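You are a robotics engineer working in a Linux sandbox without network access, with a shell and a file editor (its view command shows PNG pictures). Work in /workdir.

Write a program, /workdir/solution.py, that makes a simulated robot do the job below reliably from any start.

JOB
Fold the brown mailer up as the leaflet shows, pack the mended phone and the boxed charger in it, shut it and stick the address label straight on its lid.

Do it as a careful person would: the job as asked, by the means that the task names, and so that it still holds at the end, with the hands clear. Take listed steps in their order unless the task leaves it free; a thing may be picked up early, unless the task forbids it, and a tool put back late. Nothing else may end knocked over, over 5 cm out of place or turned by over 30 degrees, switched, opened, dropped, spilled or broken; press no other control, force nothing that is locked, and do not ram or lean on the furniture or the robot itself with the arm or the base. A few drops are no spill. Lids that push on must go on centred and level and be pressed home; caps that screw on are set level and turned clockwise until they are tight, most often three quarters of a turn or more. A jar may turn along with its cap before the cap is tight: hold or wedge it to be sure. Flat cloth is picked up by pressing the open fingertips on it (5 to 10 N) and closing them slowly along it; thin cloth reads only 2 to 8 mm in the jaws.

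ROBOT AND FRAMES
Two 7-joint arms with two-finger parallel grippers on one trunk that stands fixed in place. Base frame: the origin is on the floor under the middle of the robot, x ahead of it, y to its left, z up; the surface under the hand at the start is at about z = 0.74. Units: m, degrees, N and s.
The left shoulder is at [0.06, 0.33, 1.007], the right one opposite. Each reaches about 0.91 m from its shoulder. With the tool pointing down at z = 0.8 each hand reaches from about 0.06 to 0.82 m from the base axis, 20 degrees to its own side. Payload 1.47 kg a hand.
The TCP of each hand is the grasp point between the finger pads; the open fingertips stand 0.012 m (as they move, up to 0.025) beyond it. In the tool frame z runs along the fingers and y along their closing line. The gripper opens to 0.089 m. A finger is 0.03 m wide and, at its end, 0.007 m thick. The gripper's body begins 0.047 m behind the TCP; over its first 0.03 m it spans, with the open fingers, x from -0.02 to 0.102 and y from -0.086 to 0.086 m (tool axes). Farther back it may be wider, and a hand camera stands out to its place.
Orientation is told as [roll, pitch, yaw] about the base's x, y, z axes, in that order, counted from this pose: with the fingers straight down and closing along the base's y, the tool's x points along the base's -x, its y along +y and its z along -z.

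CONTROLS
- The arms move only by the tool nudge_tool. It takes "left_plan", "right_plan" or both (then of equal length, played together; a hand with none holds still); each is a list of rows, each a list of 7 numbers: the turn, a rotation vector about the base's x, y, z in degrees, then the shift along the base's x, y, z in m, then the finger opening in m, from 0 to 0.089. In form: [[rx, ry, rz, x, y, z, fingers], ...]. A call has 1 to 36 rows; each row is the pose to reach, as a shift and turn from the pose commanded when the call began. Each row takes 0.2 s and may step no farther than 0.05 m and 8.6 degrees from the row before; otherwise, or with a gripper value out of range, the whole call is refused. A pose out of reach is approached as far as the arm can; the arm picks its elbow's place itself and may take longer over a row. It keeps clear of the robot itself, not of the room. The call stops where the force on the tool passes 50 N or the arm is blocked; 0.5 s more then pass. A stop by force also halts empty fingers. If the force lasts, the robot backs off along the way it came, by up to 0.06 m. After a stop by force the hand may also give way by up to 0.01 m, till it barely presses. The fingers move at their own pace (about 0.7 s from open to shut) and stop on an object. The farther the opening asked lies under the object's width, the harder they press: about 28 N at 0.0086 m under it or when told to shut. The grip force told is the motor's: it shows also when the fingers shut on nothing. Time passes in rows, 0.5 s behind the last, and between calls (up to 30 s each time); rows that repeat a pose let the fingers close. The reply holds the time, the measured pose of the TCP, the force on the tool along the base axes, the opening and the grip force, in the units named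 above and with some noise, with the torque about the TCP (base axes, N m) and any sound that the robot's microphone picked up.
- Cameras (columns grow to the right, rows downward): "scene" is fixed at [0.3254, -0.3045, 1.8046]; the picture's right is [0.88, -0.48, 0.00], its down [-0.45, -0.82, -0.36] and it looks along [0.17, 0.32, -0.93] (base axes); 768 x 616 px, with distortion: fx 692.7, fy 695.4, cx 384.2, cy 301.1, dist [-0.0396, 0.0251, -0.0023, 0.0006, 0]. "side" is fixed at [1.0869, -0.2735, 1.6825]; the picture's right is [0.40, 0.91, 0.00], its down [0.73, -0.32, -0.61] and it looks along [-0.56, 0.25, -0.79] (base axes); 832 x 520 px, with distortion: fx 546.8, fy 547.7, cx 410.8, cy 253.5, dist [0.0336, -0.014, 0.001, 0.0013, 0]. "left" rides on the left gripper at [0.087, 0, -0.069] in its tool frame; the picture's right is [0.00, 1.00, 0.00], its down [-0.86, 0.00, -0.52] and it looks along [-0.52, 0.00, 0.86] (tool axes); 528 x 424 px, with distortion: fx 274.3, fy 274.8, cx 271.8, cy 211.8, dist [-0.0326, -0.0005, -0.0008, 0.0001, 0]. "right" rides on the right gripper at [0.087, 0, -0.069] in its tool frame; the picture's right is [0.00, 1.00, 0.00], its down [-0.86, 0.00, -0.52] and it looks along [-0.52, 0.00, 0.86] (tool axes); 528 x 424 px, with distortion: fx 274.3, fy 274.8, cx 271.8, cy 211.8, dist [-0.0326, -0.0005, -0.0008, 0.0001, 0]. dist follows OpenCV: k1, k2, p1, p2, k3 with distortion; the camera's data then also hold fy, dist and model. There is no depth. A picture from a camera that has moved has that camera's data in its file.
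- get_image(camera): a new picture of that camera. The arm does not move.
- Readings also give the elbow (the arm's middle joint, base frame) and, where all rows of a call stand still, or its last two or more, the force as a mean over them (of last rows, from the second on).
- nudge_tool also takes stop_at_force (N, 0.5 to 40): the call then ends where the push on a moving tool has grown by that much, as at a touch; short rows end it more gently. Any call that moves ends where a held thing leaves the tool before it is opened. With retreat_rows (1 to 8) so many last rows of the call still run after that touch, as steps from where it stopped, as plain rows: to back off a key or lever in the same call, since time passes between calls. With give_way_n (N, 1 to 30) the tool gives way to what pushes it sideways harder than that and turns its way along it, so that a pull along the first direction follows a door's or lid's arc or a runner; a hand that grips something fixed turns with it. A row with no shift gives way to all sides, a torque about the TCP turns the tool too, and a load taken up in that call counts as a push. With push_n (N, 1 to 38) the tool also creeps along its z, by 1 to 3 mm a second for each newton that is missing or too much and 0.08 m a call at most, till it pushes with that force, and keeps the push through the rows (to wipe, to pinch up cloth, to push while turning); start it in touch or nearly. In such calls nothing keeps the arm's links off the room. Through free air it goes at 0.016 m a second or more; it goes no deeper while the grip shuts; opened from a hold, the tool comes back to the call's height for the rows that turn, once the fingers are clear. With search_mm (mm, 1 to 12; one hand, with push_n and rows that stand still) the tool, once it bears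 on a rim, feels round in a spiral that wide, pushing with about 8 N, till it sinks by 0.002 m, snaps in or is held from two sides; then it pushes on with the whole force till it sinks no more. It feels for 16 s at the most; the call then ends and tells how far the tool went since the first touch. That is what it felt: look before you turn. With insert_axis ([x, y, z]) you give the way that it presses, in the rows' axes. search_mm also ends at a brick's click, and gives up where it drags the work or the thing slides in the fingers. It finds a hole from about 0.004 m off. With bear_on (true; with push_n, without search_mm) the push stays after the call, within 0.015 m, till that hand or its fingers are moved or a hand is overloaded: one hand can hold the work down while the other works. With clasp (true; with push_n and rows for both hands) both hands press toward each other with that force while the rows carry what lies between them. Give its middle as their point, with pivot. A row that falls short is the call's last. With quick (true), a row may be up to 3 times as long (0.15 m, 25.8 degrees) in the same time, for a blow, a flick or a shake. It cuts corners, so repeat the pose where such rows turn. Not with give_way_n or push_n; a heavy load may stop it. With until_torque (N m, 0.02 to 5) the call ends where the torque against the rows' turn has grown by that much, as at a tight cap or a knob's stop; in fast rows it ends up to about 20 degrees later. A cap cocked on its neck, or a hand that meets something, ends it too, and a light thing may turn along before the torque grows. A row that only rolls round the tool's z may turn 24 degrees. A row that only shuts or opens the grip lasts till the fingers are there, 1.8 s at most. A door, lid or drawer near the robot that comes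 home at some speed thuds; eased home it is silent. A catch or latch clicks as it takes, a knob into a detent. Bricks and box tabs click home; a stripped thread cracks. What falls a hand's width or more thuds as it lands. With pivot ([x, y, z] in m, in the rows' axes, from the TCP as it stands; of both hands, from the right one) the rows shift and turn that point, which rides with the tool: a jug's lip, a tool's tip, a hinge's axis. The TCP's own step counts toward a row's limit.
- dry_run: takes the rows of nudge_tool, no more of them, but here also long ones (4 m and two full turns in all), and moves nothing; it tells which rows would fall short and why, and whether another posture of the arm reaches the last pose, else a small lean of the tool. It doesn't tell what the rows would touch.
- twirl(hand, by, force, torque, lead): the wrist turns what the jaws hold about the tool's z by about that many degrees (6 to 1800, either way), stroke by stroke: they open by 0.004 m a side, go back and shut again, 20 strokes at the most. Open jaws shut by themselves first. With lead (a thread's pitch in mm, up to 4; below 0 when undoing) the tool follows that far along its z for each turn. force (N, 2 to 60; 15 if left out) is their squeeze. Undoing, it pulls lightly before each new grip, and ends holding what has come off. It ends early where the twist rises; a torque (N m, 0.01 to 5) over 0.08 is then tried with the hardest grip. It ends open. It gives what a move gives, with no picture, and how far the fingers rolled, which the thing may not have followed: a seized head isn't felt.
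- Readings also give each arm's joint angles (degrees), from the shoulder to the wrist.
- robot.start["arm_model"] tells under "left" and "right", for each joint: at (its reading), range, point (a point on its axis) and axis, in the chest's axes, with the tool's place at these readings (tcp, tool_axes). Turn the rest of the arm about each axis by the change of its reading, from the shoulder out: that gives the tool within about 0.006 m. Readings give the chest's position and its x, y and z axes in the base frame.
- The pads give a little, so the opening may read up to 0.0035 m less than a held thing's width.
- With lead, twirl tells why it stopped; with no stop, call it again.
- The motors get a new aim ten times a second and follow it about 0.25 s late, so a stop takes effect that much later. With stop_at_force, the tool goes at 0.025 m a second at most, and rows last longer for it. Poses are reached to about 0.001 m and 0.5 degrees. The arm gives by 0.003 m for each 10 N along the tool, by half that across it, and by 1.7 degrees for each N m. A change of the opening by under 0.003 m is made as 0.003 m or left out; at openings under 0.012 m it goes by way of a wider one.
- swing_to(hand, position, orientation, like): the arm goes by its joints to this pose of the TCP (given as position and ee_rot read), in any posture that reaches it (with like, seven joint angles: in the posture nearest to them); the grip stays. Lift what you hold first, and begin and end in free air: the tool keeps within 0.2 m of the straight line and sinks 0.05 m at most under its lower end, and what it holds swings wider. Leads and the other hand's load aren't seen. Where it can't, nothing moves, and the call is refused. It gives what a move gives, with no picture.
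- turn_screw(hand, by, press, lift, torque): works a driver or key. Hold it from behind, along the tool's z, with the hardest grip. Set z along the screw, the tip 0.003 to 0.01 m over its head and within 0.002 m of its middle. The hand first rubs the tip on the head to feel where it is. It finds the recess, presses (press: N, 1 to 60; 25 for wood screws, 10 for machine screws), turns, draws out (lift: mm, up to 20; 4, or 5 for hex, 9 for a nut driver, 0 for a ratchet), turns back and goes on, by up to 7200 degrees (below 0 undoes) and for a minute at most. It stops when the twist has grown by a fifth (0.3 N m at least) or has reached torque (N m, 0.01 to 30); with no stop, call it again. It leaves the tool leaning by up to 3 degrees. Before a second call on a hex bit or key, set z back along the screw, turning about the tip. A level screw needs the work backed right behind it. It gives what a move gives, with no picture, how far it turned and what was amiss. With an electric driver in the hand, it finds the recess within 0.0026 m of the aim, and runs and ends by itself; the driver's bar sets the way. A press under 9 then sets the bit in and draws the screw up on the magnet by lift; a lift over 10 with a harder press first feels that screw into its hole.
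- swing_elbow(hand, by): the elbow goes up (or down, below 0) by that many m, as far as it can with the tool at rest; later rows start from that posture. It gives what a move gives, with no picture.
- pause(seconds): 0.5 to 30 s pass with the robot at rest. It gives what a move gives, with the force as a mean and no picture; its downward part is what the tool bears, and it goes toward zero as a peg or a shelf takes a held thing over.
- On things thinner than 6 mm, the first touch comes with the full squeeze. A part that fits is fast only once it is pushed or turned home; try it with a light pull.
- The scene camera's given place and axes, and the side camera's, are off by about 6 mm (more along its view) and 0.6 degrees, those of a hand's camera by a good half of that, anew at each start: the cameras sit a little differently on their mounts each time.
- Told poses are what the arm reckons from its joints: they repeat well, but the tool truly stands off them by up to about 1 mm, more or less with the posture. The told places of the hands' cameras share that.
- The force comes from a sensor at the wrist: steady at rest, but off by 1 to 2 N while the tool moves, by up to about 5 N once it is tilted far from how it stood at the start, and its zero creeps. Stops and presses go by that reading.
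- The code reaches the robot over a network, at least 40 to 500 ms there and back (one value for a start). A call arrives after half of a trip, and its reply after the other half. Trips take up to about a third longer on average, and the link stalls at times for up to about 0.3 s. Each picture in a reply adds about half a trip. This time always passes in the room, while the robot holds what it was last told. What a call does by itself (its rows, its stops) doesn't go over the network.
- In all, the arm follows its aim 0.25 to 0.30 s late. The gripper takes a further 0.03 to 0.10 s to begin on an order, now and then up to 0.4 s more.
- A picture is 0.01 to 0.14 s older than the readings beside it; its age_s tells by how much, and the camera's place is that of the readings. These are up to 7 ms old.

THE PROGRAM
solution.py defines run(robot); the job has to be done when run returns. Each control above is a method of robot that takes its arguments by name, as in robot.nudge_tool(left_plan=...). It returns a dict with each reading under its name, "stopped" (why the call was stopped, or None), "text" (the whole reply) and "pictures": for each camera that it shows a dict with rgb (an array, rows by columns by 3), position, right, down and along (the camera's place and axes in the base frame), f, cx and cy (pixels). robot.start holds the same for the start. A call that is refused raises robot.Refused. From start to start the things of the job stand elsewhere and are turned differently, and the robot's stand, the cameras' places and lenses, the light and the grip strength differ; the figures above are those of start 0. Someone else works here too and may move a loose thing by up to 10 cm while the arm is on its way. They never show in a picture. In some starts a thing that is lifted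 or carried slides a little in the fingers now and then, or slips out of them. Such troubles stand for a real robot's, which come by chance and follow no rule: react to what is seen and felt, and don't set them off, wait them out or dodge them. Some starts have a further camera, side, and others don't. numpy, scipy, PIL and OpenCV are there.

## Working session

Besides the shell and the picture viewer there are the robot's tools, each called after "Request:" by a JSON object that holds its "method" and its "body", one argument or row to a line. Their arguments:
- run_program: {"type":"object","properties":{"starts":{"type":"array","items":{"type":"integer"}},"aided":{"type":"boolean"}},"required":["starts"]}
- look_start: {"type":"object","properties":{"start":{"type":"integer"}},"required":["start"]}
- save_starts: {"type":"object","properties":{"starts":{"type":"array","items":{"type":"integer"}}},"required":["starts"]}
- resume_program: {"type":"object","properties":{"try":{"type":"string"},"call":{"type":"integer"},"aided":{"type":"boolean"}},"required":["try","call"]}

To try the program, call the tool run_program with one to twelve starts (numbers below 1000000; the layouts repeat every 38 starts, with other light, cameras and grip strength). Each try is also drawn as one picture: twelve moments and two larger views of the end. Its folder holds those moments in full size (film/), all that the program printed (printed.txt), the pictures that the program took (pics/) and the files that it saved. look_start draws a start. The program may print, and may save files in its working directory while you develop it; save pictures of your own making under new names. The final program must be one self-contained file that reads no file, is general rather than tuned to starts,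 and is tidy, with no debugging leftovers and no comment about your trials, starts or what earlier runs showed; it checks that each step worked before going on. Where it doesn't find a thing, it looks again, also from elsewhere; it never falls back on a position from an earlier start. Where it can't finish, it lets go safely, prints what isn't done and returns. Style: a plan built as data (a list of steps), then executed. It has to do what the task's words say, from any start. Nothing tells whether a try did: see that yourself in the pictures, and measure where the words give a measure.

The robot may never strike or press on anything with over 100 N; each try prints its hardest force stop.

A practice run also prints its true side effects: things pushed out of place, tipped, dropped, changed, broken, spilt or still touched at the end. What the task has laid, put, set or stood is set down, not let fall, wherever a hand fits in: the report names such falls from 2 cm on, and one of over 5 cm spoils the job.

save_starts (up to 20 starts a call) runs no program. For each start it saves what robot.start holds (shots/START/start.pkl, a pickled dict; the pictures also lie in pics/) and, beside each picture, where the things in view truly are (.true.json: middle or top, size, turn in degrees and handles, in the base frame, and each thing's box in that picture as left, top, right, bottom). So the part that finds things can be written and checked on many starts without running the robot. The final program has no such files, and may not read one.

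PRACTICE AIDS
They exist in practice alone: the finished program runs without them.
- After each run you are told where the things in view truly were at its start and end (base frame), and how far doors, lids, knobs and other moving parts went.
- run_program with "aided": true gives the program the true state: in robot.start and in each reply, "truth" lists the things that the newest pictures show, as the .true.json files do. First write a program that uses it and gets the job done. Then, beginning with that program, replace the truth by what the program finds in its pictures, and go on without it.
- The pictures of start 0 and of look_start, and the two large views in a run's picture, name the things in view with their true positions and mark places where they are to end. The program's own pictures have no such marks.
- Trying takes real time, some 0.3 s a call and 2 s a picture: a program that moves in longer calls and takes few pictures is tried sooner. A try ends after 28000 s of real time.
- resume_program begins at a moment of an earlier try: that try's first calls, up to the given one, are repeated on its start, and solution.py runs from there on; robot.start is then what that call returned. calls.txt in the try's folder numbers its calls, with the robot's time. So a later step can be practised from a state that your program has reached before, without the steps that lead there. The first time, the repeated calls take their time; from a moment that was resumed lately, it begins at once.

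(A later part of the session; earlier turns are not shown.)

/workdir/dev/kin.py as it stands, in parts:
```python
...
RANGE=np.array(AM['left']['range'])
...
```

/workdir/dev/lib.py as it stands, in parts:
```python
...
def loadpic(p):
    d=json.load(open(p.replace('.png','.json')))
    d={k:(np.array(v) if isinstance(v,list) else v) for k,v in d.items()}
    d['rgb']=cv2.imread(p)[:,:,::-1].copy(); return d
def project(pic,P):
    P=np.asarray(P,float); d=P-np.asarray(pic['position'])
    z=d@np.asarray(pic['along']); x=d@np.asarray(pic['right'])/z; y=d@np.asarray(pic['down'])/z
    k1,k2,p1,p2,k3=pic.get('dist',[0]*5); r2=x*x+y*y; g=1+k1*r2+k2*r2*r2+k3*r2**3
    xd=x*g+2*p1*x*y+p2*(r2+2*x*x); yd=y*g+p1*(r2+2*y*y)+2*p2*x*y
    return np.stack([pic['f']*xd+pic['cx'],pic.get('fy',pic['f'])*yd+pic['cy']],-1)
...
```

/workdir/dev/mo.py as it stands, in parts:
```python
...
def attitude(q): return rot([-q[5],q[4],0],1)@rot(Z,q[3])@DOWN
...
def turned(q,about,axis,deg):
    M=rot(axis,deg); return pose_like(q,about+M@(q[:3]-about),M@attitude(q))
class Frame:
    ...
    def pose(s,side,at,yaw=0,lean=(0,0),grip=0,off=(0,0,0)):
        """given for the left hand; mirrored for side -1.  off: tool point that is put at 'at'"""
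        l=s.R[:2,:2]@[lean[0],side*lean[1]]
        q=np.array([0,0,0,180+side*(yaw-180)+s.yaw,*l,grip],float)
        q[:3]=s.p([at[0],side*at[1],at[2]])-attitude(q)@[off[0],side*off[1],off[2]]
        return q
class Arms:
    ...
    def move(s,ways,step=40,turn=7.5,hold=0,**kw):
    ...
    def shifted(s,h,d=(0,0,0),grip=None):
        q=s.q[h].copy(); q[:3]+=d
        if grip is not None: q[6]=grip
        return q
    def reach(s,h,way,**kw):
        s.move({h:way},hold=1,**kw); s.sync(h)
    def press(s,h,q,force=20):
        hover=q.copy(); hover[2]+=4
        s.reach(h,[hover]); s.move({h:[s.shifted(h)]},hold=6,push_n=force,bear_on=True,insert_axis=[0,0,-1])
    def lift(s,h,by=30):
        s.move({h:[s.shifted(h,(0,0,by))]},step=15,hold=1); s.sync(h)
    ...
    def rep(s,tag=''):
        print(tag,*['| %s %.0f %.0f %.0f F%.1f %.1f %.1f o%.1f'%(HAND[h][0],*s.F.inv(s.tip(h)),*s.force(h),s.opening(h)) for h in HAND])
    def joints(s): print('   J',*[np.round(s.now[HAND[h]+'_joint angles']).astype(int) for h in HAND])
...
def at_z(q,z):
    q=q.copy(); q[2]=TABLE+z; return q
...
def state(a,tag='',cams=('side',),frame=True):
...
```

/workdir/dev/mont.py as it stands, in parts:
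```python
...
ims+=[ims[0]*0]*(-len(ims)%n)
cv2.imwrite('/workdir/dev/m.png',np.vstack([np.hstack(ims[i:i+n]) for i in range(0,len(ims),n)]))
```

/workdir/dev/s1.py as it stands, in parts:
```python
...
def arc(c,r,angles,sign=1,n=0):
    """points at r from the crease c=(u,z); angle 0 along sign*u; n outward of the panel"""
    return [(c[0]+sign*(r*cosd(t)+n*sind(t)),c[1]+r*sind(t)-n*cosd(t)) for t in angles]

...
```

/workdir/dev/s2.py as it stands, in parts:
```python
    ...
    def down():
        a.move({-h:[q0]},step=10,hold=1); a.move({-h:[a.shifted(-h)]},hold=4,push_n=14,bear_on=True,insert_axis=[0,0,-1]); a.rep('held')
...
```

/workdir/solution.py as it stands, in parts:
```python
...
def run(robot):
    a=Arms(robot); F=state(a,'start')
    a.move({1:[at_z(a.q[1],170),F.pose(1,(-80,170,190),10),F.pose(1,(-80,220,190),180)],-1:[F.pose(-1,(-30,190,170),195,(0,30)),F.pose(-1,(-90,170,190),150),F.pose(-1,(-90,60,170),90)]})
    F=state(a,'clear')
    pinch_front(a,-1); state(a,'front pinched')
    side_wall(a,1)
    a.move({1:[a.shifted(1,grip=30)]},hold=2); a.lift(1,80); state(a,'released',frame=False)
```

```bash
cd /workdir
cat dev/geo.py | head -40; ls runs/026_start5/pics/*.png | tail -18; cat runs/026_start5/pics/$(ls runs/026_start5/pics | tail -2 | head -1) | head -c 900
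```

```text
import json,glob,pickle,numpy as np
from collections import defaultdict
acc=defaultdict(list)
for s in range(38):
    T={}
    for f in glob.glob(f'shots/{s}/pics/*.true.json'):
        for t in json.load(open(f))['things']: T[t['name']]=t
    m=T['brown mailer']
    # refine yaw from pivots
    a=np.array(T['brown mailer left inner wall']['pivot']) if 'brown mailer left inner wall' in T else None
    b=np.array(T['brown mailer right inner wall']['pivot']) if 'brown mailer right inner wall' in T else None
    if a is None or b is None: continue
    y=(a-b); y[2]=0; y/=np.linalg.norm(y); x=np.array([y[1],-y[0],0]); R=np.array([x,y,[0,0,1]])
    c=np.array(m['centre']); c[2]=0.74
    for n,t in T.items():
        if n.startswith('brown'):
            for k in ['centre','pivot','top']:
                if k in t: acc[n,k].append(R@(np.array(t[k])-c))
            if 'handles' in t: acc[n,'handle'].append(R@(np.array(t['handles'][0])-c))
            if 'axis' in t: acc[n,'axis'].append(R@np.array(t['axis'])/1000); acc[n,'so'].append(np.array(t['shut_open']+[t['now']])/1000)
    if 'yellow job board' in T: yb=T['yellow job board']
for k in sorted(acc): print(k,len(acc[k]),np.round(np.mean(acc[k],0)*1000,1),np.round(np.std(acc[k],0)*1000,1))
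print(yb)
runs/026_start5/pics/110_side.png
runs/026_start5/pics/114_side.png
runs/026_start5/pics/117_side.png
runs/026_start5/pics/120_side.png
runs/026_start5/pics/125_side.png
runs/026_start5/pics/127_side.png
runs/026_start5/pics/129_side.png
runs/026_start5/pics/133_side.png
runs/026_start5/pics/136_side.png
runs/026_start5/pics/138_side.png
runs/026_start5/pics/141_side.png
runs/026_start5/pics/143_side.png
runs/026_start5/pics/145_side.png
runs/026_start5/pics/147_side.png
runs/026_start5/pics/149_side.png
runs/026_start5/pics/152_side.png
{"position": [0.4934, 0.5557, 1.7006], "right": [-0.9196, -0.3928, 0.0], "down": [-0.3338, 0.7815, -0.527], "along": [0.207, -0.4847, -0.8498], "f": 532.1, "cx": 410.8, "cy": 253.5, "fy": 532.9, "dist": [0.0336, -0.014, 0.001, 0.0013, 0], "model": "radial", "age_s": 0.089}
```

```bash
cd /workdir; cat > dev/t2.py <<'EOF'
import sys; sys.path.insert(0,'dev')
from lib import *
from mo import *
p=loadpic('runs/022_start5/pics/106_side.png')
q=np.array([497.5,-165.6,799.9,162.2,-2.8,-54.8,0]); R=attitude(q)
xs=np.arange(-110,140,0.33); hs=np.arange(260,-20,-0.33)
Xg,H=np.meshgrid(xs,hs)
P=(q[:3]+Xg[...,None]*R[:,0]-H[...,None]*R[:,2])/1000
px=project(p,P).astype(np.float32); im=cv2.remap(p['rgb'],px[...,0],px[...,1],cv2.INTER_CUBIC)[:,:,::-1].copy()
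for x in range(-100,140,20): c=int((x+110)/0.33); cv2.line(im,(c,0),(c,im.shape[0]),(0,255,0),1); cv2.putText(im,str(x),(c+2,12),0,0.4,(0,0,255),1)
for h in range(0,260,20): c=int((260-h)/0.33); cv2.line(im,(0,c),(im.shape[1],c),(0,255,0),1); cv2.putText(im,str(h),(2,c-2),0,0.4,(0,0,255),1)
cv2.imwrite('dev/m.png',im)
EOF
python3 dev/t2.py
```

```text
(no output)
```

View /workdir/dev/m.png

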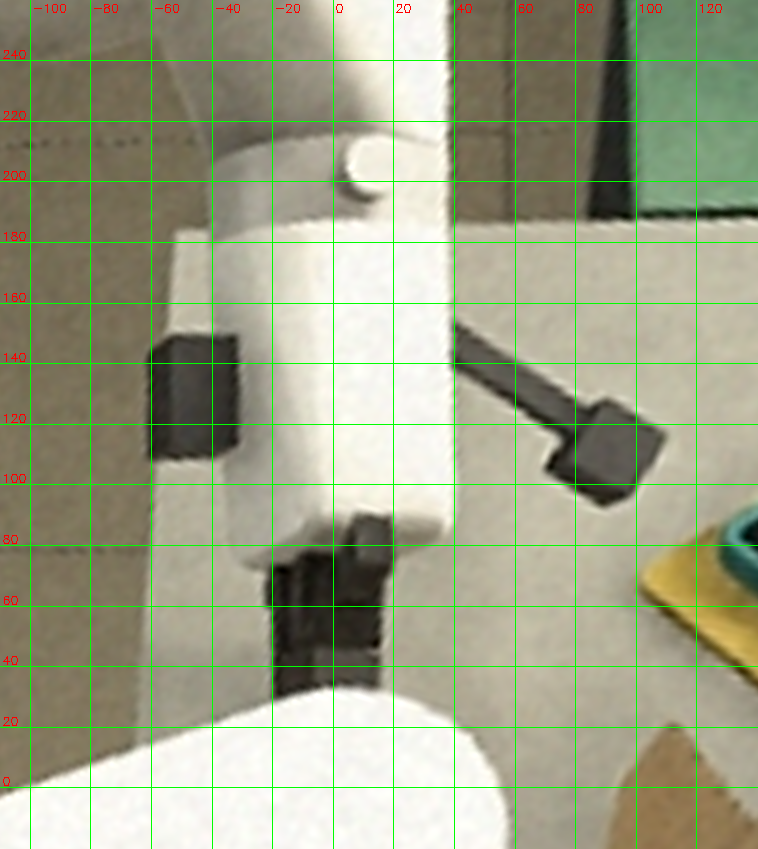

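```bash
cd /workdir
cat > dev/s2.py <<'EOF'
def pinch_front(a,h):
    F=a.F
    G=lambda z,g:F.pose(h,(-51.5,45,z),270,grip=g)
    a.reach(h,[G(110,72),G(24,72)])
    a.move({h:[G(24,g) for g in (60,48,36,24,12,0)]},hold=3); a.rep('pinched'); a.joints()
def square(a,h):
    """h pinches both ears of its side and pushes them down"""
    F=a.F
    G=lambda u,v,z,g:F.pose(h,(u,v,z),0,(-8,0),g)
    a.reach(h,[G(5,103,110,50),G(5,103,20,50)]); a.joints()
    a.move({h:[G(5,100,20,34),G(4,98,20,30),G(3,96,20,26),G(2,94,20,20),G(2,91,20,13),G(2,90,20,0)]},hold=3); a.rep('ears'); state(a,'ears pinched',frame=False)
    a.move({h:[G(2,90,7,0)]},step=3,hold=2); a.rep('down'); state(a,'ears down',frame=False)
    a.move({-h:[a.shifted(-h,grip=30)]},hold=3); a.lift(-h,110); a.rep('alone'); state(a,'alone',frame=False)
def run(robot):
    a=Arms(robot); F=state(a,'start')
    a.move({1:[at_z(a.q[1],190),F.pose(1,(-90,170,230),10),F.pose(1,(-90,170,230),180),F.pose(1,(-60,100,200),270)],-1:[F.pose(-1,(-30,190,170),195,(0,30)),F.pose(-1,(-90,200,190),180),F.pose(-1,(-90,200,190),0),F.pose(-1,(-30,150,190),0)]})
    F=state(a,'clear')
    pinch_front(a,1); state(a,'front pinched')
    square(a,-1)
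EOF
cat dev/mo.py dev/s1.py dev/s2.py > solution.py; python3 -c "
import sys; sys.path.insert(0,'dev')
from kin import *; print(RANGE)"
```

```text
[[-175.  175.]
 [-116.  118.]
 [-175.  175.]
 [  -3.  181.]
 [-175.  175.]
 [ -95.  178.]
 [-175.  175.]]
```

Request:
{"method": "resume_program", "body": {
  "try": "022_start5",
  "call": 83,
  "aided": true
}}

```text
start 5: the program ran to its end; ended at 212 s after 15 calls; force stops 0; side effects: post box right front ear is still touched; post box right back ear is still touched; picture: runs/027_start5/film.png
truly, at the start (base frame, m): brown mailer middle [0.543, 0.072, 0.741], turned -89.0 degrees; mended phone middle [0.687, -0.282, 0.754], turned 139.0 degrees; brown mailer inside top [0.547, 0.072, 0.743], turned -89.0 degrees; boxed charger middle [0.764, -0.194, 0.756], turned 139.0 degrees; address label middle [0.672, 0.381, 0.815], turned -55.0 degrees; brown mailer left front ear middle [0.461, 0.183, 0.741], turned to -0.0 degrees (shut 90.0, open 0.0); brown mailer front wall middle [0.461, 0.071, 0.741], turned to 0.0 degrees (shut 90.0, open 0.0); brown mailer left outer wall middle [0.541, 0.196, 0.741], turned to -0.0 degrees (shut 90.0, open 0.0); brown mailer left wall top middle [0.541, 0.229, 0.741], turned to -0.0 degrees (shut 90.0, open 0.0); brown mailer left inner wall middle [0.54, 0.262, 0.741], turned to -0.0 degrees (shut 90.0, open 0.0); brown mailer left back ear middle [0.622, 0.185, 0.741], turned to 0.0 degrees (shut 90.0, open 0.0); brown mailer right front ear middle [0.463, -0.042, 0.741], turned to -0.0 degrees (shut 90.0, open 0.0); brown mailer back wall middle [0.625, 0.073, 0.741], turned to -0.0 degrees (shut 90.0, open 0.0); brown mailer right outer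 wall middle [0.544, -0.052, 0.741], turned to -0.0 degrees (shut 90.0, open 0.0); brown mailer right wall top middle [0.544, -0.086, 0.741], turned to -0.0 degrees (shut 90.0, open 0.0); brown mailer left lid wing middle [0.704, 0.178, 0.741], turned to 0.0 degrees (shut 90.0, open 0.0)
truly, at the end (base frame, m): brown mailer middle [0.514, 0.007, 0.741], turned -91.0 degrees; mended phone middle [0.687, -0.282, 0.754], turned 139.0 degrees; brown mailer inside top [0.518, 0.007, 0.743], turned -91.0 degrees; boxed charger middle [0.764, -0.194, 0.756], turned 139.0 degrees; address label middle [0.672, 0.381, 0.815], turned -55.0 degrees; brown mailer right front ear middle [0.486, -0.082, 0.769], turned to 90.9 degrees (shut 90.0, open 0.0); brown mailer right back ear middle [0.554, -0.083, 0.777], turned to 90.6 degrees (shut 90.0, open 0.0); brown mailer right outer wall middle [0.513, -0.117, 0.742], turned to 0.1 degrees (shut 90.0, open 0.0); brown mailer right wall top middle [0.513, -0.151, 0.742], turned to 0.3 degrees (shut 90.0, open 0.0); brown mailer front wall middle [0.464, 0.008, 0.772], turned to 92.7 degrees (shut 90.0, open 0.0); brown mailer right inner wall middle [0.513, -0.184, 0.742], turned to -0.0 degrees (shut 90.0, open 0.0); brown mailer back wall middle [0.577, 0.007, 0.77], turned to 69.2 degrees (shut 90.0, open 0.0); brown mailer right lid wing middle [0.6, -0.097, 0.847], turned to 14.5 degrees (shut 90.0, open 0.0); brown mailer lid middle [0.606, 0.006, 0.845], turned to -0.6 degrees (shut 90.0, open 0.0); brown mailer left front ear middle [0.485, 0.108, 0.77], turned to 62.7 degrees (shut 90.0, open 0.0); brown mailer left lid wing middle [0.601, 0.11, 0.847], turned to 15.3 degrees (shut 90.0, open 0.0)
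truly, parts that move: brown mailer left front ear turns from 90 (shut) to 0 (open) degrees: -0 at the start, -0 to 62.7 on the way, 62.7 at the end; brown mailer front wall turns from 90 (shut) to 0 (open) degrees: 0 at the start, 0 to 92.7 on the way, 92.7 at the end; brown mailer left outer wall turns from 90 (shut) to 0 (open) degrees: -0 at the start, -0 to -0 on the way, 0 at the end; brown mailer left wall top turns from 90 (shut) to 0 (open) degrees: -0 at the start, -0 to 0.3 on the way, 0.3 at the end; brown mailer left inner wall turns from 90 (shut) to 0 (open) degrees: -0 at the start, -0 to -0 on the way, -0 at the end; brown mailer left back ear turns from 90 (shut) to 0 (open) degrees: 0 at the start, 0 to 59.4 on the way, 59.4 at the end; brown mailer right front ear turns from 90 (shut) to 0 (open) degrees: -0 at the start, -0 to 91.9 on the way, 90.9 at the end; brown mailer back wall turns from 90 (shut) to 0 (open) degrees: -0 at the start, -0 to 69.9 on the way, 69.2 at the end
## start [0.511, 0.005, 0.741] -91.0 0 F=66 B=70 lfe=63 rfe=65 lbe=59 rbe=57
## clear [0.511, 0.005, 0.741] -91.0 0 lfe=63 rfe=65 lbe=59 rbe=57 lw=15 rw=14
pinched | l -50 45 27 F0.4 0.6 4.2 o2.8 | r -31 -150 190 F-0.1 -0.1 -0.1 o0.0
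   J [  7  22  28 124 -17  37 136] [  48   -2  -24  121   -1   61 -154]
## front pinched [0.513, 0.006, 0.741] -91.0 0 F=89 B=67 lfe=63 rfe=65 lbe=59 lw=15 rw=14
   J [  7  22  28 124 -17  37 136] [  48   22  -20  126    7   27 -155]
ears | l -52 44 27 F0.6 0.3 3.8 o2.8 | r 1 -90 21 F-1.7 -1.4 2.6 o3.2
## ears pinched [0.513, 0.006, 0.741] -91.0 0 F=89 B=66 lfe=63 rfe=90 lbe=59 rbe=89 rw=14
down | l -51 44 27 F4.0 0.3 3.1 o3.2 | r 3 -88 20 F-8.9 -4.3 23.1 o3.5
## ears down [0.513, 0.007, 0.741] -90.0 0 F=91 B=67 lfe=63 rfe=92 lbe=59 rbe=92 rw=14
alone | l -54 44 135 F-0.4 0.4 0.2 o30.1 | r 4 -88 18 F-4.6 -2.9 18.0 o3.2
## alone [0.514, 0.007, 0.741] -91.0 0 F=93 B=69 lfe=63 rfe=91 rbe=91 lw=15 rw=14
```

```bash
cd /workdir; cat > dev/s2.py <<'EOF'
def pinch_front(a,h):
    F=a.F
    G=lambda z,g:F.pose(h,(-51.5,45,z),270,grip=g)
    a.reach(h,[G(110,72),G(24,72)])
    a.move({h:[G(24,g) for g in (60,48,36,24,12,0)]},hold=3); a.rep('pinched'); a.joints()
def square(a,h):
    """h pinches both ears of its side and pushes them down"""
    F=a.F
    G=lambda u,v,z,g:F.pose(h,(u,v,z),3,(-8,0),g)
    a.reach(h,[G(5,103,110,50),G(5,103,20,50)]); a.joints()
    a.move({h:[G(5,100,20,34),G(4,98,20,30),G(3,96,20,26),G(2,94,20,20),G(1,91,20,13),G(1,90,20,0)]},hold=3); a.rep('ears'); state(a,'ears pinched',frame=False)
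    a.move({-h:[a.shifted(-h,grip=44)]},hold=2); a.press(-h,F.pose(-h,(-60,45,3),270,grip=44),8); a.rep('base held')
    a.move({h:[G(0.5,90,21,12)]},hold=4); state(a,'loose',frame=False)
    a.move({h:[G(0.5,90,21,0)]},hold=3); a.rep('again'); state(a,'again',frame=False)
    a.move({h:[G(0.5,90,4,0)]},step=3,hold=2); a.rep('down'); state(a,'ears down',frame=False)
    a.lift(-h,130); a.rep('alone'); state(a,'alone',frame=False)
def run(robot):
    a=Arms(robot); F=state(a,'start')
    a.move({1:[at_z(a.q[1],190),F.pose(1,(-90,170,230),10),F.pose(1,(-90,170,230),180),F.pose(1,(-60,100,200),270)],-1:[F.pose(-1,(-30,190,170),195,(0,30)),F.pose(-1,(-90,200,190),180),F.pose(-1,(-90,200,190),0),F.pose(-1,(-30,150,190),0)]})
    F=state(a,'clear')
    pinch_front(a,1); state(a,'front pinched')
    square(a,-1)
EOF
cat dev/mo.py dev/s1.py dev/s2.py > solution.py
```

```text
(no output)
```

Request:
{"method": "resume_program", "body": {
  "try": "022_start5",
  "call": 83,
  "aided": true
}}

```text
start 5: the program ran to its end; ended at 218 s after 21 calls; force stops 0; side effects: post box right front ear is still touched; picture: runs/028_start5/film.png
truly, at the start (base frame, m): brown mailer middle [0.543, 0.072, 0.741], turned -89.0 degrees; mended phone middle [0.687, -0.282, 0.754], turned 139.0 degrees; brown mailer inside top [0.547, 0.072, 0.743], turned -89.0 degrees; boxed charger middle [0.764, -0.194, 0.756], turned 139.0 degrees; address label middle [0.672, 0.381, 0.815], turned -55.0 degrees; brown mailer left front ear middle [0.461, 0.183, 0.741], turned to -0.0 degrees (shut 90.0, open 0.0); brown mailer front wall middle [0.461, 0.071, 0.741], turned to 0.0 degrees (shut 90.0, open 0.0); brown mailer left outer wall middle [0.541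, 0.196, 0.741], turned to -0.0 degrees (shut 90.0, open 0.0); brown mailer left wall top middle [0.541, 0.229, 0.741], turned to -0.0 degrees (shut 90.0, open 0.0); brown mailer left inner wall middle [0.54, 0.262, 0.741], turned to -0.0 degrees (shut 90.0, open 0.0); brown mailer left back ear middle [0.622, 0.185, 0.741], turned to 0.0 degrees (shut 90.0, open 0.0); brown mailer right front ear middle [0.463, -0.042, 0.741], turned to -0.0 degrees (shut 90.0, open 0.0); brown mailer back wall middle [0.625, 0.073, 0.741], turned to -0.0 degrees (shut 90.0, open 0.0); brown mailer right outer wall middle [0.544, -0.052, 0.741], turned to -0.0 degrees (shut 90.0, open 0.0); brown mailer right wall top middle [0.544, -0.086, 0.741], turned to -0.0 degrees (shut 90.0, open 0.0); brown mailer left lid wing middle [0.704, 0.178, 0.741], turned to 0.0 degrees (shut 90.0, open 0.0)
truly, at the end (base frame, m): brown mailer middle [0.51, 0.009, 0.742], turned -91.0 degrees; mended phone middle [0.687, -0.282, 0.754], turned 139.0 degrees; brown mailer inside top [0.514, 0.009, 0.744], turned -91.0 degrees; boxed charger middle [0.764, -0.194, 0.756], turned 139.0 degrees; address label middle [0.672, 0.381, 0.815], turned -55.0 degrees; brown mailer right front ear middle [0.48, -0.081, 0.769], turned to 87.7 degrees (shut 90.0, open 0.0); brown mailer right outer wall middle [0.507, -0.115, 0.742], turned to 0.5 degrees (shut 90.0, open 0.0); brown mailer right back ear middle [0.553, -0.094, 0.776], turned to 57.3 degrees (shut 90.0, open 0.0); brown mailer right wall top middle [0.506, -0.149, 0.742], turned to 0.3 degrees (shut 90.0, open 0.0); brown mailer right inner wall middle [0.505, -0.182, 0.742], turned to -0.0 degrees (shut 90.0, open 0.0); brown mailer front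 wall middle [0.46, 0.01, 0.772], turned to 92.7 degrees (shut 90.0, open 0.0); brown mailer back wall middle [0.574, 0.007, 0.77], turned to 65.9 degrees (shut 90.0, open 0.0); brown mailer right lid wing middle [0.599, -0.098, 0.845], turned to 14.5 degrees (shut 90.0, open 0.0); brown mailer left front ear middle [0.482, 0.11, 0.771], turned to 62.6 degrees (shut 90.0, open 0.0); brown mailer lid middle [0.607, 0.006, 0.843], turned to -0.6 degrees (shut 90.0, open 0.0); brown mailer left back ear middle [0.558, 0.109, 0.778], turned to 59.4 degrees (shut 90.0, open 0.0)
truly, parts that move: brown mailer left front ear turns from 90 (shut) to 0 (open) degrees: -0 at the start, -0 to 62.7 on the way, 62.6 at the end; brown mailer front wall turns from 90 (shut) to 0 (open) degrees: 0 at the start, 0 to 92.7 on the way, 92.7 at the end; brown mailer left outer wall turns from 90 (shut) to 0 (open) degrees: -0 at the start, -0 to -0 on the way, 0 at the end; brown mailer left wall top turns from 90 (shut) to 0 (open) degrees: -0 at the start, -0 to 0.3 on the way, 0.3 at the end; brown mailer left inner wall turns from 90 (shut) to 0 (open) degrees: -0 at the start, -0 to -0 on the way, -0 at the end; brown mailer left back ear turns from 90 (shut) to 0 (open) degrees: 0 at the start, 0 to 59.4 on the way, 59.4 at the end; brown mailer right front ear turns from 90 (shut) to 0 (open) degrees: -0 at the start, -0 to 88.6 on the way, 87.7 at the end; brown mailer back wall turns from 90 (shut) to 0 (open) degrees: -0 at the start, -0 to 69.9 on the way, 65.9 at the end
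## start [0.511, 0.005, 0.741] -91.0 0 F=66 B=70 lfe=63 rfe=65 lbe=59 rbe=57
## clear [0.511, 0.005, 0.741] -91.0 0 lfe=63 rfe=65 lbe=59 rbe=57 lw=15 rw=14
pinched | l -50 45 26 F0.5 0.3 4.9 o2.8 | r -31 -150 190 F-0.1 0.0 -0.2 o0.0
   J [  7  22  28 124 -17  37 136] [  48   -2  -24  121   -1   61 -154]
## front pinched [0.513, 0.006, 0.741] -91.0 0 F=90 B=67 lfe=63 rfe=65 lbe=59 lw=15 rw=14
   J [  7  22  28 124 -17  37 136] [  48   22  -20  126    7   26 -152]
ears | l -52 44 26 F0.1 0.8 5.0 o2.8 | r 1 -91 20 F-0.3 -3.8 2.4 o3.2
## ears pinched [0.513, 0.006, 0.741] -91.0 0 F=90 B=66 lfe=63 rfe=89 lbe=59 rbe=57 rw=14
base held | l -56 45 2 F1.1 2.4 7.5 o44.8 | r 1 -89 21 F0.3 0.1 2.7 o2.8
## loose [0.514, 0.008, 0.741] -92.0 0 F=75 B=66 lfe=63 rfe=82 lbe=59 rbe=57 rw=14
again | l -56 45 2 F1.0 2.3 7.7 o44.8 | r 1 -89 22 F0.4 -0.4 2.4 o2.8
## again [0.514, 0.008, 0.741] -92.0 0 F=74 B=66 lfe=63 rfe=88 lbe=59 rbe=57 rw=14
down | l -56 45 2 F1.1 2.2 7.3 o44.8 | r 4 -90 10 F4.1 -0.7 7.8 o2.8
## ears down [0.514, 0.008, 0.741] -92.0 0 F=90 B=66 lfe=63 rfe=88 lbe=59 rbe=57 rw=14
alone | l -60 46 127 F-0.2 0.3 0.4 o44.1 | r 1 -89 7 F1.9 -1.3 5.6 o2.8
## alone [0.51, 0.009, 0.742] -91.0 0 F=93 B=66 lfe=63 rfe=88 lbe=59 rbe=57 rw=14
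```

```bash
cd /workdir; cat > dev/s2.py <<'EOF'
def pinch_front(a,h):
    F=a.F
    G=lambda z,g:F.pose(h,(-51.5,45,z),270,grip=g)
    a.reach(h,[G(110,72),G(24,72)])
    a.move({h:[G(24,g) for g in (60,48,36,24,12,0)]},hold=3); a.rep('pinched')
def bear(a,h,force): a.move({h:[a.shifted(h)]},hold=5,push_n=force,bear_on=True,insert_axis=[0,0,-1])
def square(a,h):
    """h pinches both ears of its side and pushes them down"""
    F=a.F
    G=lambda u,v,z,g:F.pose(h,(u,v,z),0,(-9,0),g)
    a.reach(h,[G(9,103,110,50),G(9,103,20,50)])
    a.move({h:[G(9,100,20,38),G(8,99,20,32),G(6,96,20,28),G(5,94,20,20),G(3,91,20,13),G(2,90,20,0)]},hold=3); a.rep('ears'); state(a,'ears pinched',frame=False)
    a.move({-h:[a.shifted(-h,grip=44)]},hold=2); a.press(-h,F.pose(-h,(-60,45,3),270,grip=44),8)
    a.move({h:[G(1.5,90,21,10)]},hold=4); state(a,'loose',frame=False)
    a.move({h:[G(1.5,90,21,0)]},hold=3)
    a.lift(-h,130)
    a.move({h:[G(1.5,90,6,0)]},step=3,hold=2); a.rep('down'); state(a,'ears down',frame=False)
    bear(a,h,14); a.rep('borne'); state(a,'alone')
def side_wall(a,h):
    F=a.F; U=3; TH=9
    def C(v,z,lv=50,g=0): return F.pose(h,(U,v,z),180,(0,lv),g,off=(0,6.5+g/2,0))
    def L(v,z,lv,g): return F.pose(h,(U,v,z),180,(0,lv),g,off=(0,-g/2,0))
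    T=lambda q,t=TH:turned(q,F.p((0,-93.3*h,0)),F.R[:,0],h*t)
    q0=a.q[-h].copy()
    a.move({h:[at_z(a.q[h],200),F.pose(h,(-60,220,200),180),C(250,120),T(C(250,-16,56))]},hold=1)
    a.move({-h:[T(q0,t) for t in (3,6,TH)]},hold=2); a.rep('tilted'); state(a,'tilted',frame=False); a.joints()
    a.move({h:[T(C(v,z,56)) for v,z in [(200,-16)]+arc((159,4),40,np.arange(0,136,9),1,2)]},step=8,hold=1); a.rep('inner'); state(a,'inner',frame=False)
    a.move({h:[T(C(v,z,56)) for v,z in arc((159,4),40,(120,100,80),1,2)+[(195,35),(185,-14),(143,-14)]]},step=12,hold=1); a.rep('under'); state(a,'under',frame=False)
    a.move({h:[C(139,25)],-h:[q0]},step=3,turn=2,hold=1); bear(a,-h,14); a.rep('level'); state(a,'level',frame=False)
    a.move({h:[C(*p) for p in arc((93.3,1.5),52,np.arange(32,87,6),1,2)]},step=8,hold=1); a.rep('up'); state(a,'up',frame=False)
    a.move({h:[L(110,46,50,15),L(110,46,48,30),L(104,50,40,45),L(97,50,30,52)]},step=4,hold=1); a.rep('open'); state(a,'open',frame=False); a.joints()
    for way in ([L(96,44,22,52),L(96,36,15,48)],[L(96,30,11,40),L(96,28,8,30)],[L(95.5,28,5,18)]):
        a.move({h:way},step=4,hold=1); a.rep('roll'); state(a,'roll',frame=False)
    a.joints()
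    P=lambda z:F.pose(h,(U,90,z),180,(0,3),0)
    a.move({h:[P(30)]},hold=4); a.rep('pinch'); state(a,'pinched',frame=False)
    a.move({h:[P(20)]},step=3,hold=2); a.rep('home'); state(a,'home',frame=False)
def run(robot):
    a=Arms(robot); F=state(a,'start')
    a.move({1:[at_z(a.q[1],190),F.pose(1,(-90,170,230),10),F.pose(1,(-90,170,230),180),F.pose(1,(-60,100,200),270)],-1:[F.pose(-1,(-30,190,170),195,(0,30)),F.pose(-1,(-90,200,190),180),F.pose(-1,(-90,200,190),0),F.pose(-1,(-30,150,190),0)]})
    F=state(a,'clear')
    pinch_front(a,1); state(a,'front pinched')
    square(a,-1); side_wall(a,1)
EOF
cat dev/mo.py dev/s1.py dev/s2.py > solution.py
```

```text
(no output)
```

Request:
{"method": "resume_program", "body": {
  "try": "022_start5",
  "call": 83,
  "aided": true
}}

```text
start 5: the program ran to its end; ended at 257 s after 45 calls; force stops 0; side effects: post box is still touched; post box right front ear is still touched; post box left dust is still touched; post box right back ear is still touched; post box right side is still touched; post box left side is still touched; picture: runs/029_start5/film.png
truly, at the start (base frame, m): brown mailer middle [0.543, 0.072, 0.741], turned -89.0 degrees; mended phone middle [0.687, -0.282, 0.754], turned 139.0 degrees; brown mailer inside top [0.547, 0.072, 0.743], turned -89.0 degrees; boxed charger middle [0.764, -0.194, 0.756], turned 139.0 degrees; address label middle [0.672, 0.381, 0.815], turned -55.0 degrees; brown mailer left front ear middle [0.461, 0.183, 0.741], turned to -0.0 degrees (shut 90.0, open 0.0); brown mailer front wall middle [0.461, 0.071, 0.741], turned to 0.0 degrees (shut 90.0, open 0.0); brown mailer left outer wall middle [0.541, 0.196, 0.741], turned to -0.0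 degrees (shut 90.0, open 0.0); brown mailer left wall top middle [0.541, 0.229, 0.741], turned to -0.0 degrees (shut 90.0, open 0.0); brown mailer left inner wall middle [0.54, 0.262, 0.741], turned to -0.0 degrees (shut 90.0, open 0.0); brown mailer left back ear middle [0.622, 0.185, 0.741], turned to 0.0 degrees (shut 90.0, open 0.0); brown mailer right front ear middle [0.463, -0.042, 0.741], turned to -0.0 degrees (shut 90.0, open 0.0); brown mailer back wall middle [0.625, 0.073, 0.741], turned to -0.0 degrees (shut 90.0, open 0.0); brown mailer right outer wall middle [0.544, -0.052, 0.741], turned to -0.0 degrees (shut 90.0, open 0.0); brown mailer right wall top middle [0.544, -0.086, 0.741], turned to -0.0 degrees (shut 90.0, open 0.0); brown mailer left lid wing middle [0.704, 0.178, 0.741], turned to 0.0 degrees (shut 90.0, open 0.0)
truly, at the end (base frame, m): brown mailer middle [0.517, 0.005, 0.741], turned -92.0 degrees; mended phone middle [0.687, -0.282, 0.754], turned 139.0 degrees; brown mailer inside top [0.521, 0.005, 0.743], turned -92.0 degrees; boxed charger middle [0.764, -0.194, 0.756], turned 139.0 degrees; address label middle [0.672, 0.381, 0.815], turned -55.0 degrees; brown mailer left wall top middle [0.52, 0.096, 0.804], turned to 64.9 degrees (shut 90.0, open 0.0); brown mailer left inner wall middle [0.52, 0.09, 0.776], turned to 110.9 degrees (shut 90.0, open 0.0); brown mailer right front ear middle [0.48, -0.084, 0.773], turned to 89.8 degrees (shut 90.0, open 0.0); brown mailer left outer wall middle [0.52, 0.099, 0.772], turned to 89.7 degrees (shut 90.0, open 0.0); brown mailer right back ear middle [0.549, -0.086, 0.774], turned to 90.0 degrees (shut 90.0, open 0.0); brown mailer right outer wall middle [0.513, -0.119, 0.744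], turned to 4.4 degrees (shut 90.0, open 0.0); brown mailer left back ear middle [0.555, 0.094, 0.774], turned to 89.7 degrees (shut 90.0, open 0.0); brown mailer left front ear middle [0.487, 0.096, 0.773], turned to 89.4 degrees (shut 90.0, open 0.0); brown mailer right wall top middle [0.511, -0.152, 0.746], turned to 0.3 degrees (shut 90.0, open 0.0); brown mailer left lid wing middle [0.588, 0.105, 0.852], turned to 25.3 degrees (shut 90.0, open 0.0); brown mailer right inner wall middle [0.51, -0.185, 0.749], turned to -0.0 degrees (shut 90.0, open 0.0)
truly, parts that move: brown mailer left front ear turns from 90 (shut) to 0 (open) degrees: -0 at the start, -0 to 89.4 on the way, 89.4 at the end; brown mailer front wall turns from 90 (shut) to 0 (open) degrees: 0 at the start, 0 to 92.3 on the way, 84.9 at the end; brown mailer left outer wall turns from 90 (shut) to 0 (open) degrees: -0 at the start, -0 to 89.7 on the way, 89.7 at the end; brown mailer left wall top turns from 90 (shut) to 0 (open) degrees: -0 at the start, -0 to 118 on the way, 64.9 at the end; brown mailer left inner wall turns from 90 (shut) to 0 (open) degrees: -0 at the start, -0 to 110.9 on the way, 110.9 at the end; brown mailer left back ear turns from 90 (shut) to 0 (open) degrees: 0 at the start, 0 to 89.7 on the way, 89.7 at the end; brown mailer right front ear turns from 90 (shut) to 0 (open) degrees: -0 at the start, -0 to 93.6 on the way, 89.8 at the end; brown mailer back wall turns from 90 (shut) to 0 (open) degrees: -0 at the start, -0 to 84.1 on the way, 84.1 at the end
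2
## ears pinched [0.513, 0.006, 0.741] -91.0 0 F=90 B=66 lfe=63 rfe=90 lbe=59 rbe=90 rw=14
## loose [0.511, 0.006, 0.741] -91.0 0 F=74 B=65 lfe=63 rfe=85 lbe=59 rbe=85 rw=14
down | l -59 45 127 F-0.5 0.3 0.2 o44.1 | r 3 -89 12 F-3.8 -1.3 12.2 o2.8
## ears down [0.513, 0.007, 0.741] -91.0 0 F=84 B=75 lfe=63 rfe=90 rbe=90 lw=15 rw=14
borne | l -59 45 127 F-0.3 0.2 0.1 o44.1 | r 3 -89 9 F-1.9 -0.9 11.4 o2.8
## alone [0.513, 0.007, 0.741] -91.0 0 F=87 B=78 lfe=63 rfe=90 rbe=90 lw=15 rw=14
tilted | l 2 252 33 F-0.5 0.1 0.3 o0.0 | r 3 -91 6 F-0.4 1.5 10.5 o2.8
## tilted [0.513, 0.006, 0.756] -91.0 9 F=92 B=84 rfe=90 rbe=90 ro=9 rw=14
   J [-10  26  -1 122  55  61 -53] [  36   22   -7  130   20   17 -167]
inner | l 3 129 64 F0.1 1.8 1.3 o0.0 | r 3 -91 6 F-3.5 0.1 14.1 o3.2
## inner [0.514, 0.006, 0.755] -91.0 8 lfe=63 rfe=90 lbe=59 rbe=90 lo=2 lt=118 li=9 ro=8 lw=15
under | l 2 147 19 F0.2 1.0 0.2 o0.0 | r 3 -91 6 F-3.7 -0.9 16.2 o3.2
## under [0.514, 0.006, 0.756] -91.0 9 F=92 lfe=63 rfe=89 lbe=59 rbe=89 lo=2 lt=72 li=2 ro=9
level | l 3 146 18 F0.5 5.0 -5.0 o0.0 | r 4 -91 6 F-5.4 -6.2 14.9 o6.6
## level [0.514, 0.006, 0.755] -91.0 8 F=91 lfe=63 rfe=91 lbe=59 rbe=91 lo=4 lt=68 li=2 ro=8
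up | l 7 113 49 F0.1 14.1 0.6 o0.0 | r 6 -95 7 F-1.8 -9.3 14.2 o12.9
## up [0.517, 0.001, 0.766] -92.0 16 F=85 lfe=65 rfe=94 lbe=59 rbe=94 lo=19 lt=69 ro=16
open | l 3 74 63 F-1.0 1.2 0.7 o50.4 | r 5 -92 6 F-0.5 -3.3 14.0 o2.8
## open [0.516, 0.005, 0.742] -91.0 0 lfe=88 rfe=90 lbe=88 rbe=90 lo=86 lt=76 li=3 ro=5 lw=15
   J [ 12  17   8 125  47  37 -19] [  48   24  -18  126    6   23 -152]
roll | l 7 75 48 F-0.1 4.6 8.8 o47.9 | r 5 -92 6 F-0.5 -3.2 13.6 o2.8
## roll [0.517, 0.005, 0.741] -92.0 0 lfe=89 rfe=90 lbe=88 rbe=90 lo=86 lt=77 li=31 ro=5 lw=18
roll | l 12 83 42 F2.6 5.2 15.1 o30.8 | r 5 -91 5 F-0.6 -3.2 13.7 o2.8
## roll [0.517, 0.005, 0.741] -92.0 0 lfe=89 rfe=90 lbe=89 rbe=90 lo=88 lt=72 li=67 ro=5 lw=21
roll | l 12 86 41 F2.6 3.5 14.6 o19.6 | r 5 -91 5 F-1.0 -3.2 14.4 o2.8
## roll [0.517, 0.005, 0.741] -92.0 0 lfe=89 rfe=90 lbe=89 rbe=90 lo=89 lt=68 li=93 ro=5 lw=22
   J [ 30  20  -5 122  12  33  16] [  48   24  -18  126    6   23 -152]
pinch | l 12 88 40 F4.4 1.6 11.6 o12.3 | r 5 -91 5 F-0.5 -2.8 13.4 o2.8
## pinched [0.517, 0.005, 0.741] -92.0 0 lfe=89 rfe=90 lbe=90 rbe=90 lo=90 lt=66 li=110 ro=5 lw=25
home | l 12 88 40 F-4.8 6.9 30.8 o12.3 | r 5 -91 5 F0.7 -2.8 13.2 o2.8
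## home [0.517, 0.005, 0.741] -92.0 0 lfe=89 rfe=90 lbe=90 rbe=90 lo=90 lt=65 li=111 ro=4 lw=25
```

```bash
cd /workdir
python3 - <<'EOF'
s=open('dev/s2.py').read()
a=s.index("def square"); b=s.index("def run")
s=s[:a]+'''def EARS(F,h,u,v,z,g,lean=12): return F.pose(h,(u,v,z),4,(-lean,0),g)
def square(a,h):
    """h pinches both ears of its side and pushes them down"""
    F=a.F
    G=lambda *p:EARS(F,h,*p)
    a.reach(h,[G(10,103,110,50),G(10,103,22,50)])
    a.move({h:[G(10,100,22,38),G(9,99,22,32),G(7,96,22,28),G(5,94,22,20),G(3,91,22,13),G(2,90,22,0)]},hold=3); a.rep('ears'); state(a,'ears pinched',frame=False)
    a.move({-h:[a.shifted(-h,grip=44)]},hold=2); a.press(-h,F.pose(-h,(-60,45,3),270,grip=44),8)
    a.move({h:[G(1.5,90,23,10)]},hold=4); state(a,'loose',frame=False)
    a.move({h:[G(1.5,90,23,0)]},hold=3)
    a.lift(-h,130)
    a.move({h:[G(1.5,90,13,0,10)]},step=3,hold=3); a.rep('half'); state(a,'half')
def side_wall(a,h):
    F=a.F; U=7; TH=8
    def C(v,z,lv=50,g=0): return F.pose(h,(U,v,z),180,(0,lv),g,off=(0,6.5+g/2,0))
    def L(v,z,lv,g): return F.pose(h,(U,v,z),180,(0,lv),g,off=(0,-g/2,0))
    T=lambda q,t=TH:turned(q,F.p((0,-93.3*h,0)),F.R[:,0],h*t)
    q0=a.q[-h].copy()
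    a.move({h:[at_z(a.q[h],200),F.pose(h,(-60,220,200),180),C(250,120),T(C(250,-14,56))]},hold=1)
    a.move({-h:[T(q0,t) for t in (3,6,TH)]},hold=2); a.rep('tilted'); state(a,'tilted',frame=False); a.joints()
    a.move({h:[T(C(v,z,56)) for v,z in [(200,-14)]+arc((159,4),40,np.arange(0,136,9),1,2)]},step=8,hold=1); a.rep('inner'); state(a,'inner',frame=False)
    a.move({h:[T(C(v,z,56)) for v,z in arc((159,4),40,(120,100,80),1,2)+[(195,35),(185,-12),(143,-12)]]},step=12,hold=1); a.rep('under'); state(a,'under',frame=False)
    a.move({h:[C(139,25)],-h:[q0]},step=3,turn=2,hold=1); a.rep('level'); state(a,'level',frame=False)
    a.move({h:[C(*p) for p in arc((93.3,1.5),52,np.arange(32,81,6),1,2)]},step=8,hold=1); a.rep('up'); state(a,'up',frame=False)
    a.move({-h:[EARS(F,-h,1.5,90,4,0,5)]},step=3,hold=2); bear(a,-h,15); a.rep('square'); state(a,'square',frame=False)
    a.move({h:[L(110,46,50,15),L(110,46,48,30),L(104,50,40,45),L(97,50,30,52)]},step=4,hold=1); a.rep('open'); state(a,'open',frame=False); a.joints()
    for way in ([L(96,44,22,52),L(96,38,15,46)],[L(96,36,11,36),L(96,36,8,26)],[L(95.5,37,5,18)]):
        a.move({h:way},step=4,hold=1); a.rep('roll'); state(a,'roll',frame=False)
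    a.joints()
    P=lambda z,g=0:F.pose(h,(U,90,z),180,(0,3),g)
    a.move({h:[P(40)]},hold=4); a.rep('pinch'); state(a,'pinched',frame=False)
    a.move({h:[P(30)]},step=3,hold=2); a.rep('home'); state(a,'home',frame=False)
    a.move({h:[P(36,30)]},hold=3); a.rep('open'); state(a,'open',frame=False)
'''+s[b:]
open('dev/s2.py','w').write(s)
EOF
cat dev/mo.py dev/s1.py dev/s2.py > solution.py
```

```text
(no output)
```

Request:
{"method": "resume_program", "body": {
  "try": "022_start5",
  "call": 83,
  "aided": true
}}

```text
start 5: the program ran to its end; ended at 258 s after 47 calls; force stops 0; side effects: post box right front ear is still touched; post box left dust is still touched; post box right back ear is still touched; post box left inner is still touched; picture: runs/030_start5/film.png
truly, at the start (base frame, m): brown mailer middle [0.543, 0.072, 0.741], turned -89.0 degrees; mended phone middle [0.687, -0.282, 0.754], turned 139.0 degrees; brown mailer inside top [0.547, 0.072, 0.743], turned -89.0 degrees; boxed charger middle [0.764, -0.194, 0.756], turned 139.0 degrees; address label middle [0.672, 0.381, 0.815], turned -55.0 degrees; brown mailer left front ear middle [0.461, 0.183, 0.741], turned to -0.0 degrees (shut 90.0, open 0.0); brown mailer front wall middle [0.461, 0.071, 0.741], turned to 0.0 degrees (shut 90.0, open 0.0); brown mailer left outer wall middle [0.541, 0.196, 0.741], turned to -0.0 degrees (shut 90.0, open 0.0); brown mailer left wall top middle [0.541, 0.229, 0.741], turned to -0.0 degrees (shut 90.0, open 0.0); brown mailer left inner wall middle [0.54, 0.262, 0.741], turned to -0.0 degrees (shut 90.0, open 0.0); brown mailer left back ear middle [0.622, 0.185, 0.741], turned to 0.0 degrees (shut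 90.0, open 0.0); brown mailer right front ear middle [0.463, -0.042, 0.741], turned to -0.0 degrees (shut 90.0, open 0.0); brown mailer back wall middle [0.625, 0.073, 0.741], turned to -0.0 degrees (shut 90.0, open 0.0); brown mailer right outer wall middle [0.544, -0.052, 0.741], turned to -0.0 degrees (shut 90.0, open 0.0); brown mailer right wall top middle [0.544, -0.086, 0.741], turned to -0.0 degrees (shut 90.0, open 0.0); brown mailer left lid wing middle [0.704, 0.178, 0.741], turned to 0.0 degrees (shut 90.0, open 0.0)
truly, at the end (base frame, m): brown mailer middle [0.523, -0.002, 0.741], turned -95.0 degrees; mended phone middle [0.687, -0.282, 0.754], turned 139.0 degrees; brown mailer inside top [0.527, -0.003, 0.743], turned -95.0 degrees; boxed charger middle [0.764, -0.194, 0.756], turned 139.0 degrees; address label middle [0.672, 0.381, 0.815], turned -55.0 degrees; brown mailer left wall top middle [0.533, 0.103, 0.802], turned to 81.5 degrees (shut 90.0, open 0.0); brown mailer left inner wall middle [0.53, 0.071, 0.806], turned to 18.5 degrees (shut 90.0, open 0.0); brown mailer right front ear middle [0.481, -0.081, 0.773], turned to 108.7 degrees (shut 90.0, open 0.0); brown mailer left outer wall middle [0.532, 0.098, 0.771], turned to 75.1 degrees (shut 90.0, open 0.0); brown mailer right back ear middle [0.551, -0.089, 0.775], turned to 107.1 degrees (shut 90.0, open 0.0); brown mailer left back ear middle [0.567, 0.086, 0.775], turned to 85.0 degrees (shut 90.0, open 0.0); brown mailer left front ear middle [0.499, 0.092, 0.773], turned to 86.5 degrees (shut 90.0, open 0.0); brown mailer right outer wall middle [0.511, -0.126, 0.742], turned to 0.9 degrees (shut 90.0, open 0.0); brown mailer left lid wing middle [0.604, 0.094, 0.851],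 turned to 15.8 degrees (shut 90.0, open 0.0); brown mailer right wall top middle [0.508, -0.159, 0.742], turned to 0.3 degrees (shut 90.0, open 0.0); brown mailer front wall middle [0.468, 0.003, 0.771], turned to 83.3 degrees (shut 90.0, open 0.0)
truly, parts that move: brown mailer left front ear turns from 90 (shut) to 0 (open) degrees: -0 at the start, -0 to 90.1 on the way, 86.5 at the end; brown mailer front wall turns from 90 (shut) to 0 (open) degrees: 0 at the start, 0 to 89.6 on the way, 83.3 at the end; brown mailer left outer wall turns from 90 (shut) to 0 (open) degrees: -0 at the start, -0 to 90.4 on the way, 75.1 at the end; brown mailer left wall top turns from 90 (shut) to 0 (open) degrees: -0 at the start, -0 to 83.5 on the way, 81.5 at the end; brown mailer left inner wall turns from 90 (shut) to 0 (open) degrees: -0 at the start, -0 to 34.5 on the way, 18.5 at the end; brown mailer left back ear turns from 90 (shut) to 0 (open) degrees: 0 at the start, 0 to 90.1 on the way, 85 at the end; brown mailer right front ear turns from 90 (shut) to 0 (open) degrees: -0 at the start, -0 to 108.7 on the way, 108.7 at the end; brown mailer back wall turns from 90 (shut) to 0 (open) degrees: -0 at the start, -0 to 69.9 on the way, 68.7 at the end
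 lbe=59 rbe=90 rw=14
tilted | l 6 253 29 F-0.2 0.2 0.1 o0.0 | r 3 -94 22 F-3.5 -2.5 14.1 o3.2
## tilted [0.521, 0.007, 0.754] -95.0 8 F=75 B=66 rfe=88 rbe=88 ro=8 rw=14
   J [-18  33   7 112  48  63 -50] [  39   19  -10  132   14   17 -158]
inner | l 7 131 62 F-0.3 4.6 5.7 o0.0 | r 3 -95 20 F0.1 -1.1 12.4 o4.6
## inner [0.522, 0.007, 0.748] -96.0 4 lfe=77 rfe=84 lbe=73 rbe=85 lo=56 lt=7 li=5 ro=5 lw=15
under | l 9 155 17 F0.2 8.4 3.6 o0.0 | r 4 -97 20 F-0.2 -3.3 11.1 o3.8
## under [0.522, 0.0, 0.751] -96.0 6 F=77 lfe=63 rfe=91 lbe=60 rbe=91 lo=2 lt=35 li=34 ro=6
level | l 8 147 20 F-0.3 5.1 2.6 o0.0 | r 4 -93 20 F0.1 -3.5 11.0 o3.5
## level [0.521, 0.0, 0.741] -95.0 0 F=77 B=69 lfe=63 rfe=95 lbe=60 rbe=95 lo=28 lt=24 li=22
up | l 8 111 51 F-1.3 4.5 7.1 o0.0 | r 4 -93 19 F0.0 -3.5 11.3 o3.5
## up [0.521, 0.0, 0.741] -95.0 0 F=77 lfe=83 rfe=95 lbe=80 rbe=95 lo=69 lt=17 li=15 lw=15
square | l 8 111 51 F-0.8 3.9 6.9 o0.0 | r 3 -85 15 F-4.8 1.8 15.5 o4.9
## square [0.521, 0.0, 0.741] -95.0 0 F=81 lfe=85 rfe=107 lbe=82 rbe=105 lo=69 lt=17 li=15 lw=15
open | l 8 75 64 F0.2 2.3 1.8 o52.5 | r 4 -86 14 F-2.6 1.0 14.0 o4.9
## open [0.522, -0.002, 0.743] -95.0 1 F=82 lfe=90 rfe=108 lbe=90 rbe=106 lo=90 lt=30 li=23 lw=15
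   J [  6  21  13 119  40  40 -19] [  46   24  -16  122    6   30 -145]
roll | l 8 74 48 F-0.5 1.0 6.7 o48.6 | r 4 -86 14 F-3.6 0.9 15.3 o5.3
## roll [0.522, -0.002, 0.741] -95.0 0 F=83 lfe=88 rfe=108 lbe=87 rbe=106 lo=81 lt=60 li=31 lw=15
roll | l 9 84 44 F-0.6 3.8 9.7 o30.1 | r 4 -86 14 F-3.1 1.1 14.8 o5.3
## roll [0.522, -0.002, 0.741] -95.0 0 F=83 lfe=87 rfe=108 lbe=86 rbe=107 lo=80 lt=77 li=23 lw=17
roll | l 9 88 44 F0.9 3.8 9.2 o30.1 | r 4 -86 14 F-3.2 0.8 14.9 o5.3
## roll [0.522, -0.002, 0.741] -95.0 0 F=83 lfe=87 rfe=108 lbe=86 rbe=107 lo=77 lt=77 li=21 lw=18
   J [ 24  22   0 117   8  38  14] [  46   24  -16  122    6   30 -144]
  stopped: stopped in row 3 (left hand): the held thing left the tool; the commanded pose is now the measured one
pinch | l 9 91 45 F-0.1 1.1 3.8 o30.1 | r 4 -86 14 F-1.7 1.4 13.5 o5.3
## pinched [0.522, -0.002, 0.741] -95.0 0 F=83 lfe=87 rfe=109 lbe=86 rbe=107 lo=77 lt=65 li=18 lw=17
home | l 11 90 42 F-5.7 6.1 23.5 o30.1 | r 5 -86 13 F-1.5 2.1 14.3 o5.3
## home [0.523, -0.002, 0.741] -95.0 0 F=83 lfe=87 rfe=109 lbe=85 rbe=107 lo=76 lt=84 li=16 lw=16
open | l 13 90 43 F2.3 2.2 11.9 o32.9 | r 5 -86 13 F-2.5 1.8 14.5 o5.3
## open [0.523, -0.002, 0.741] -95.0 0 F=83 lfe=86 rfe=109 lbe=85 rbe=107 lo=75 lt=82 li=18 lw=16
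```

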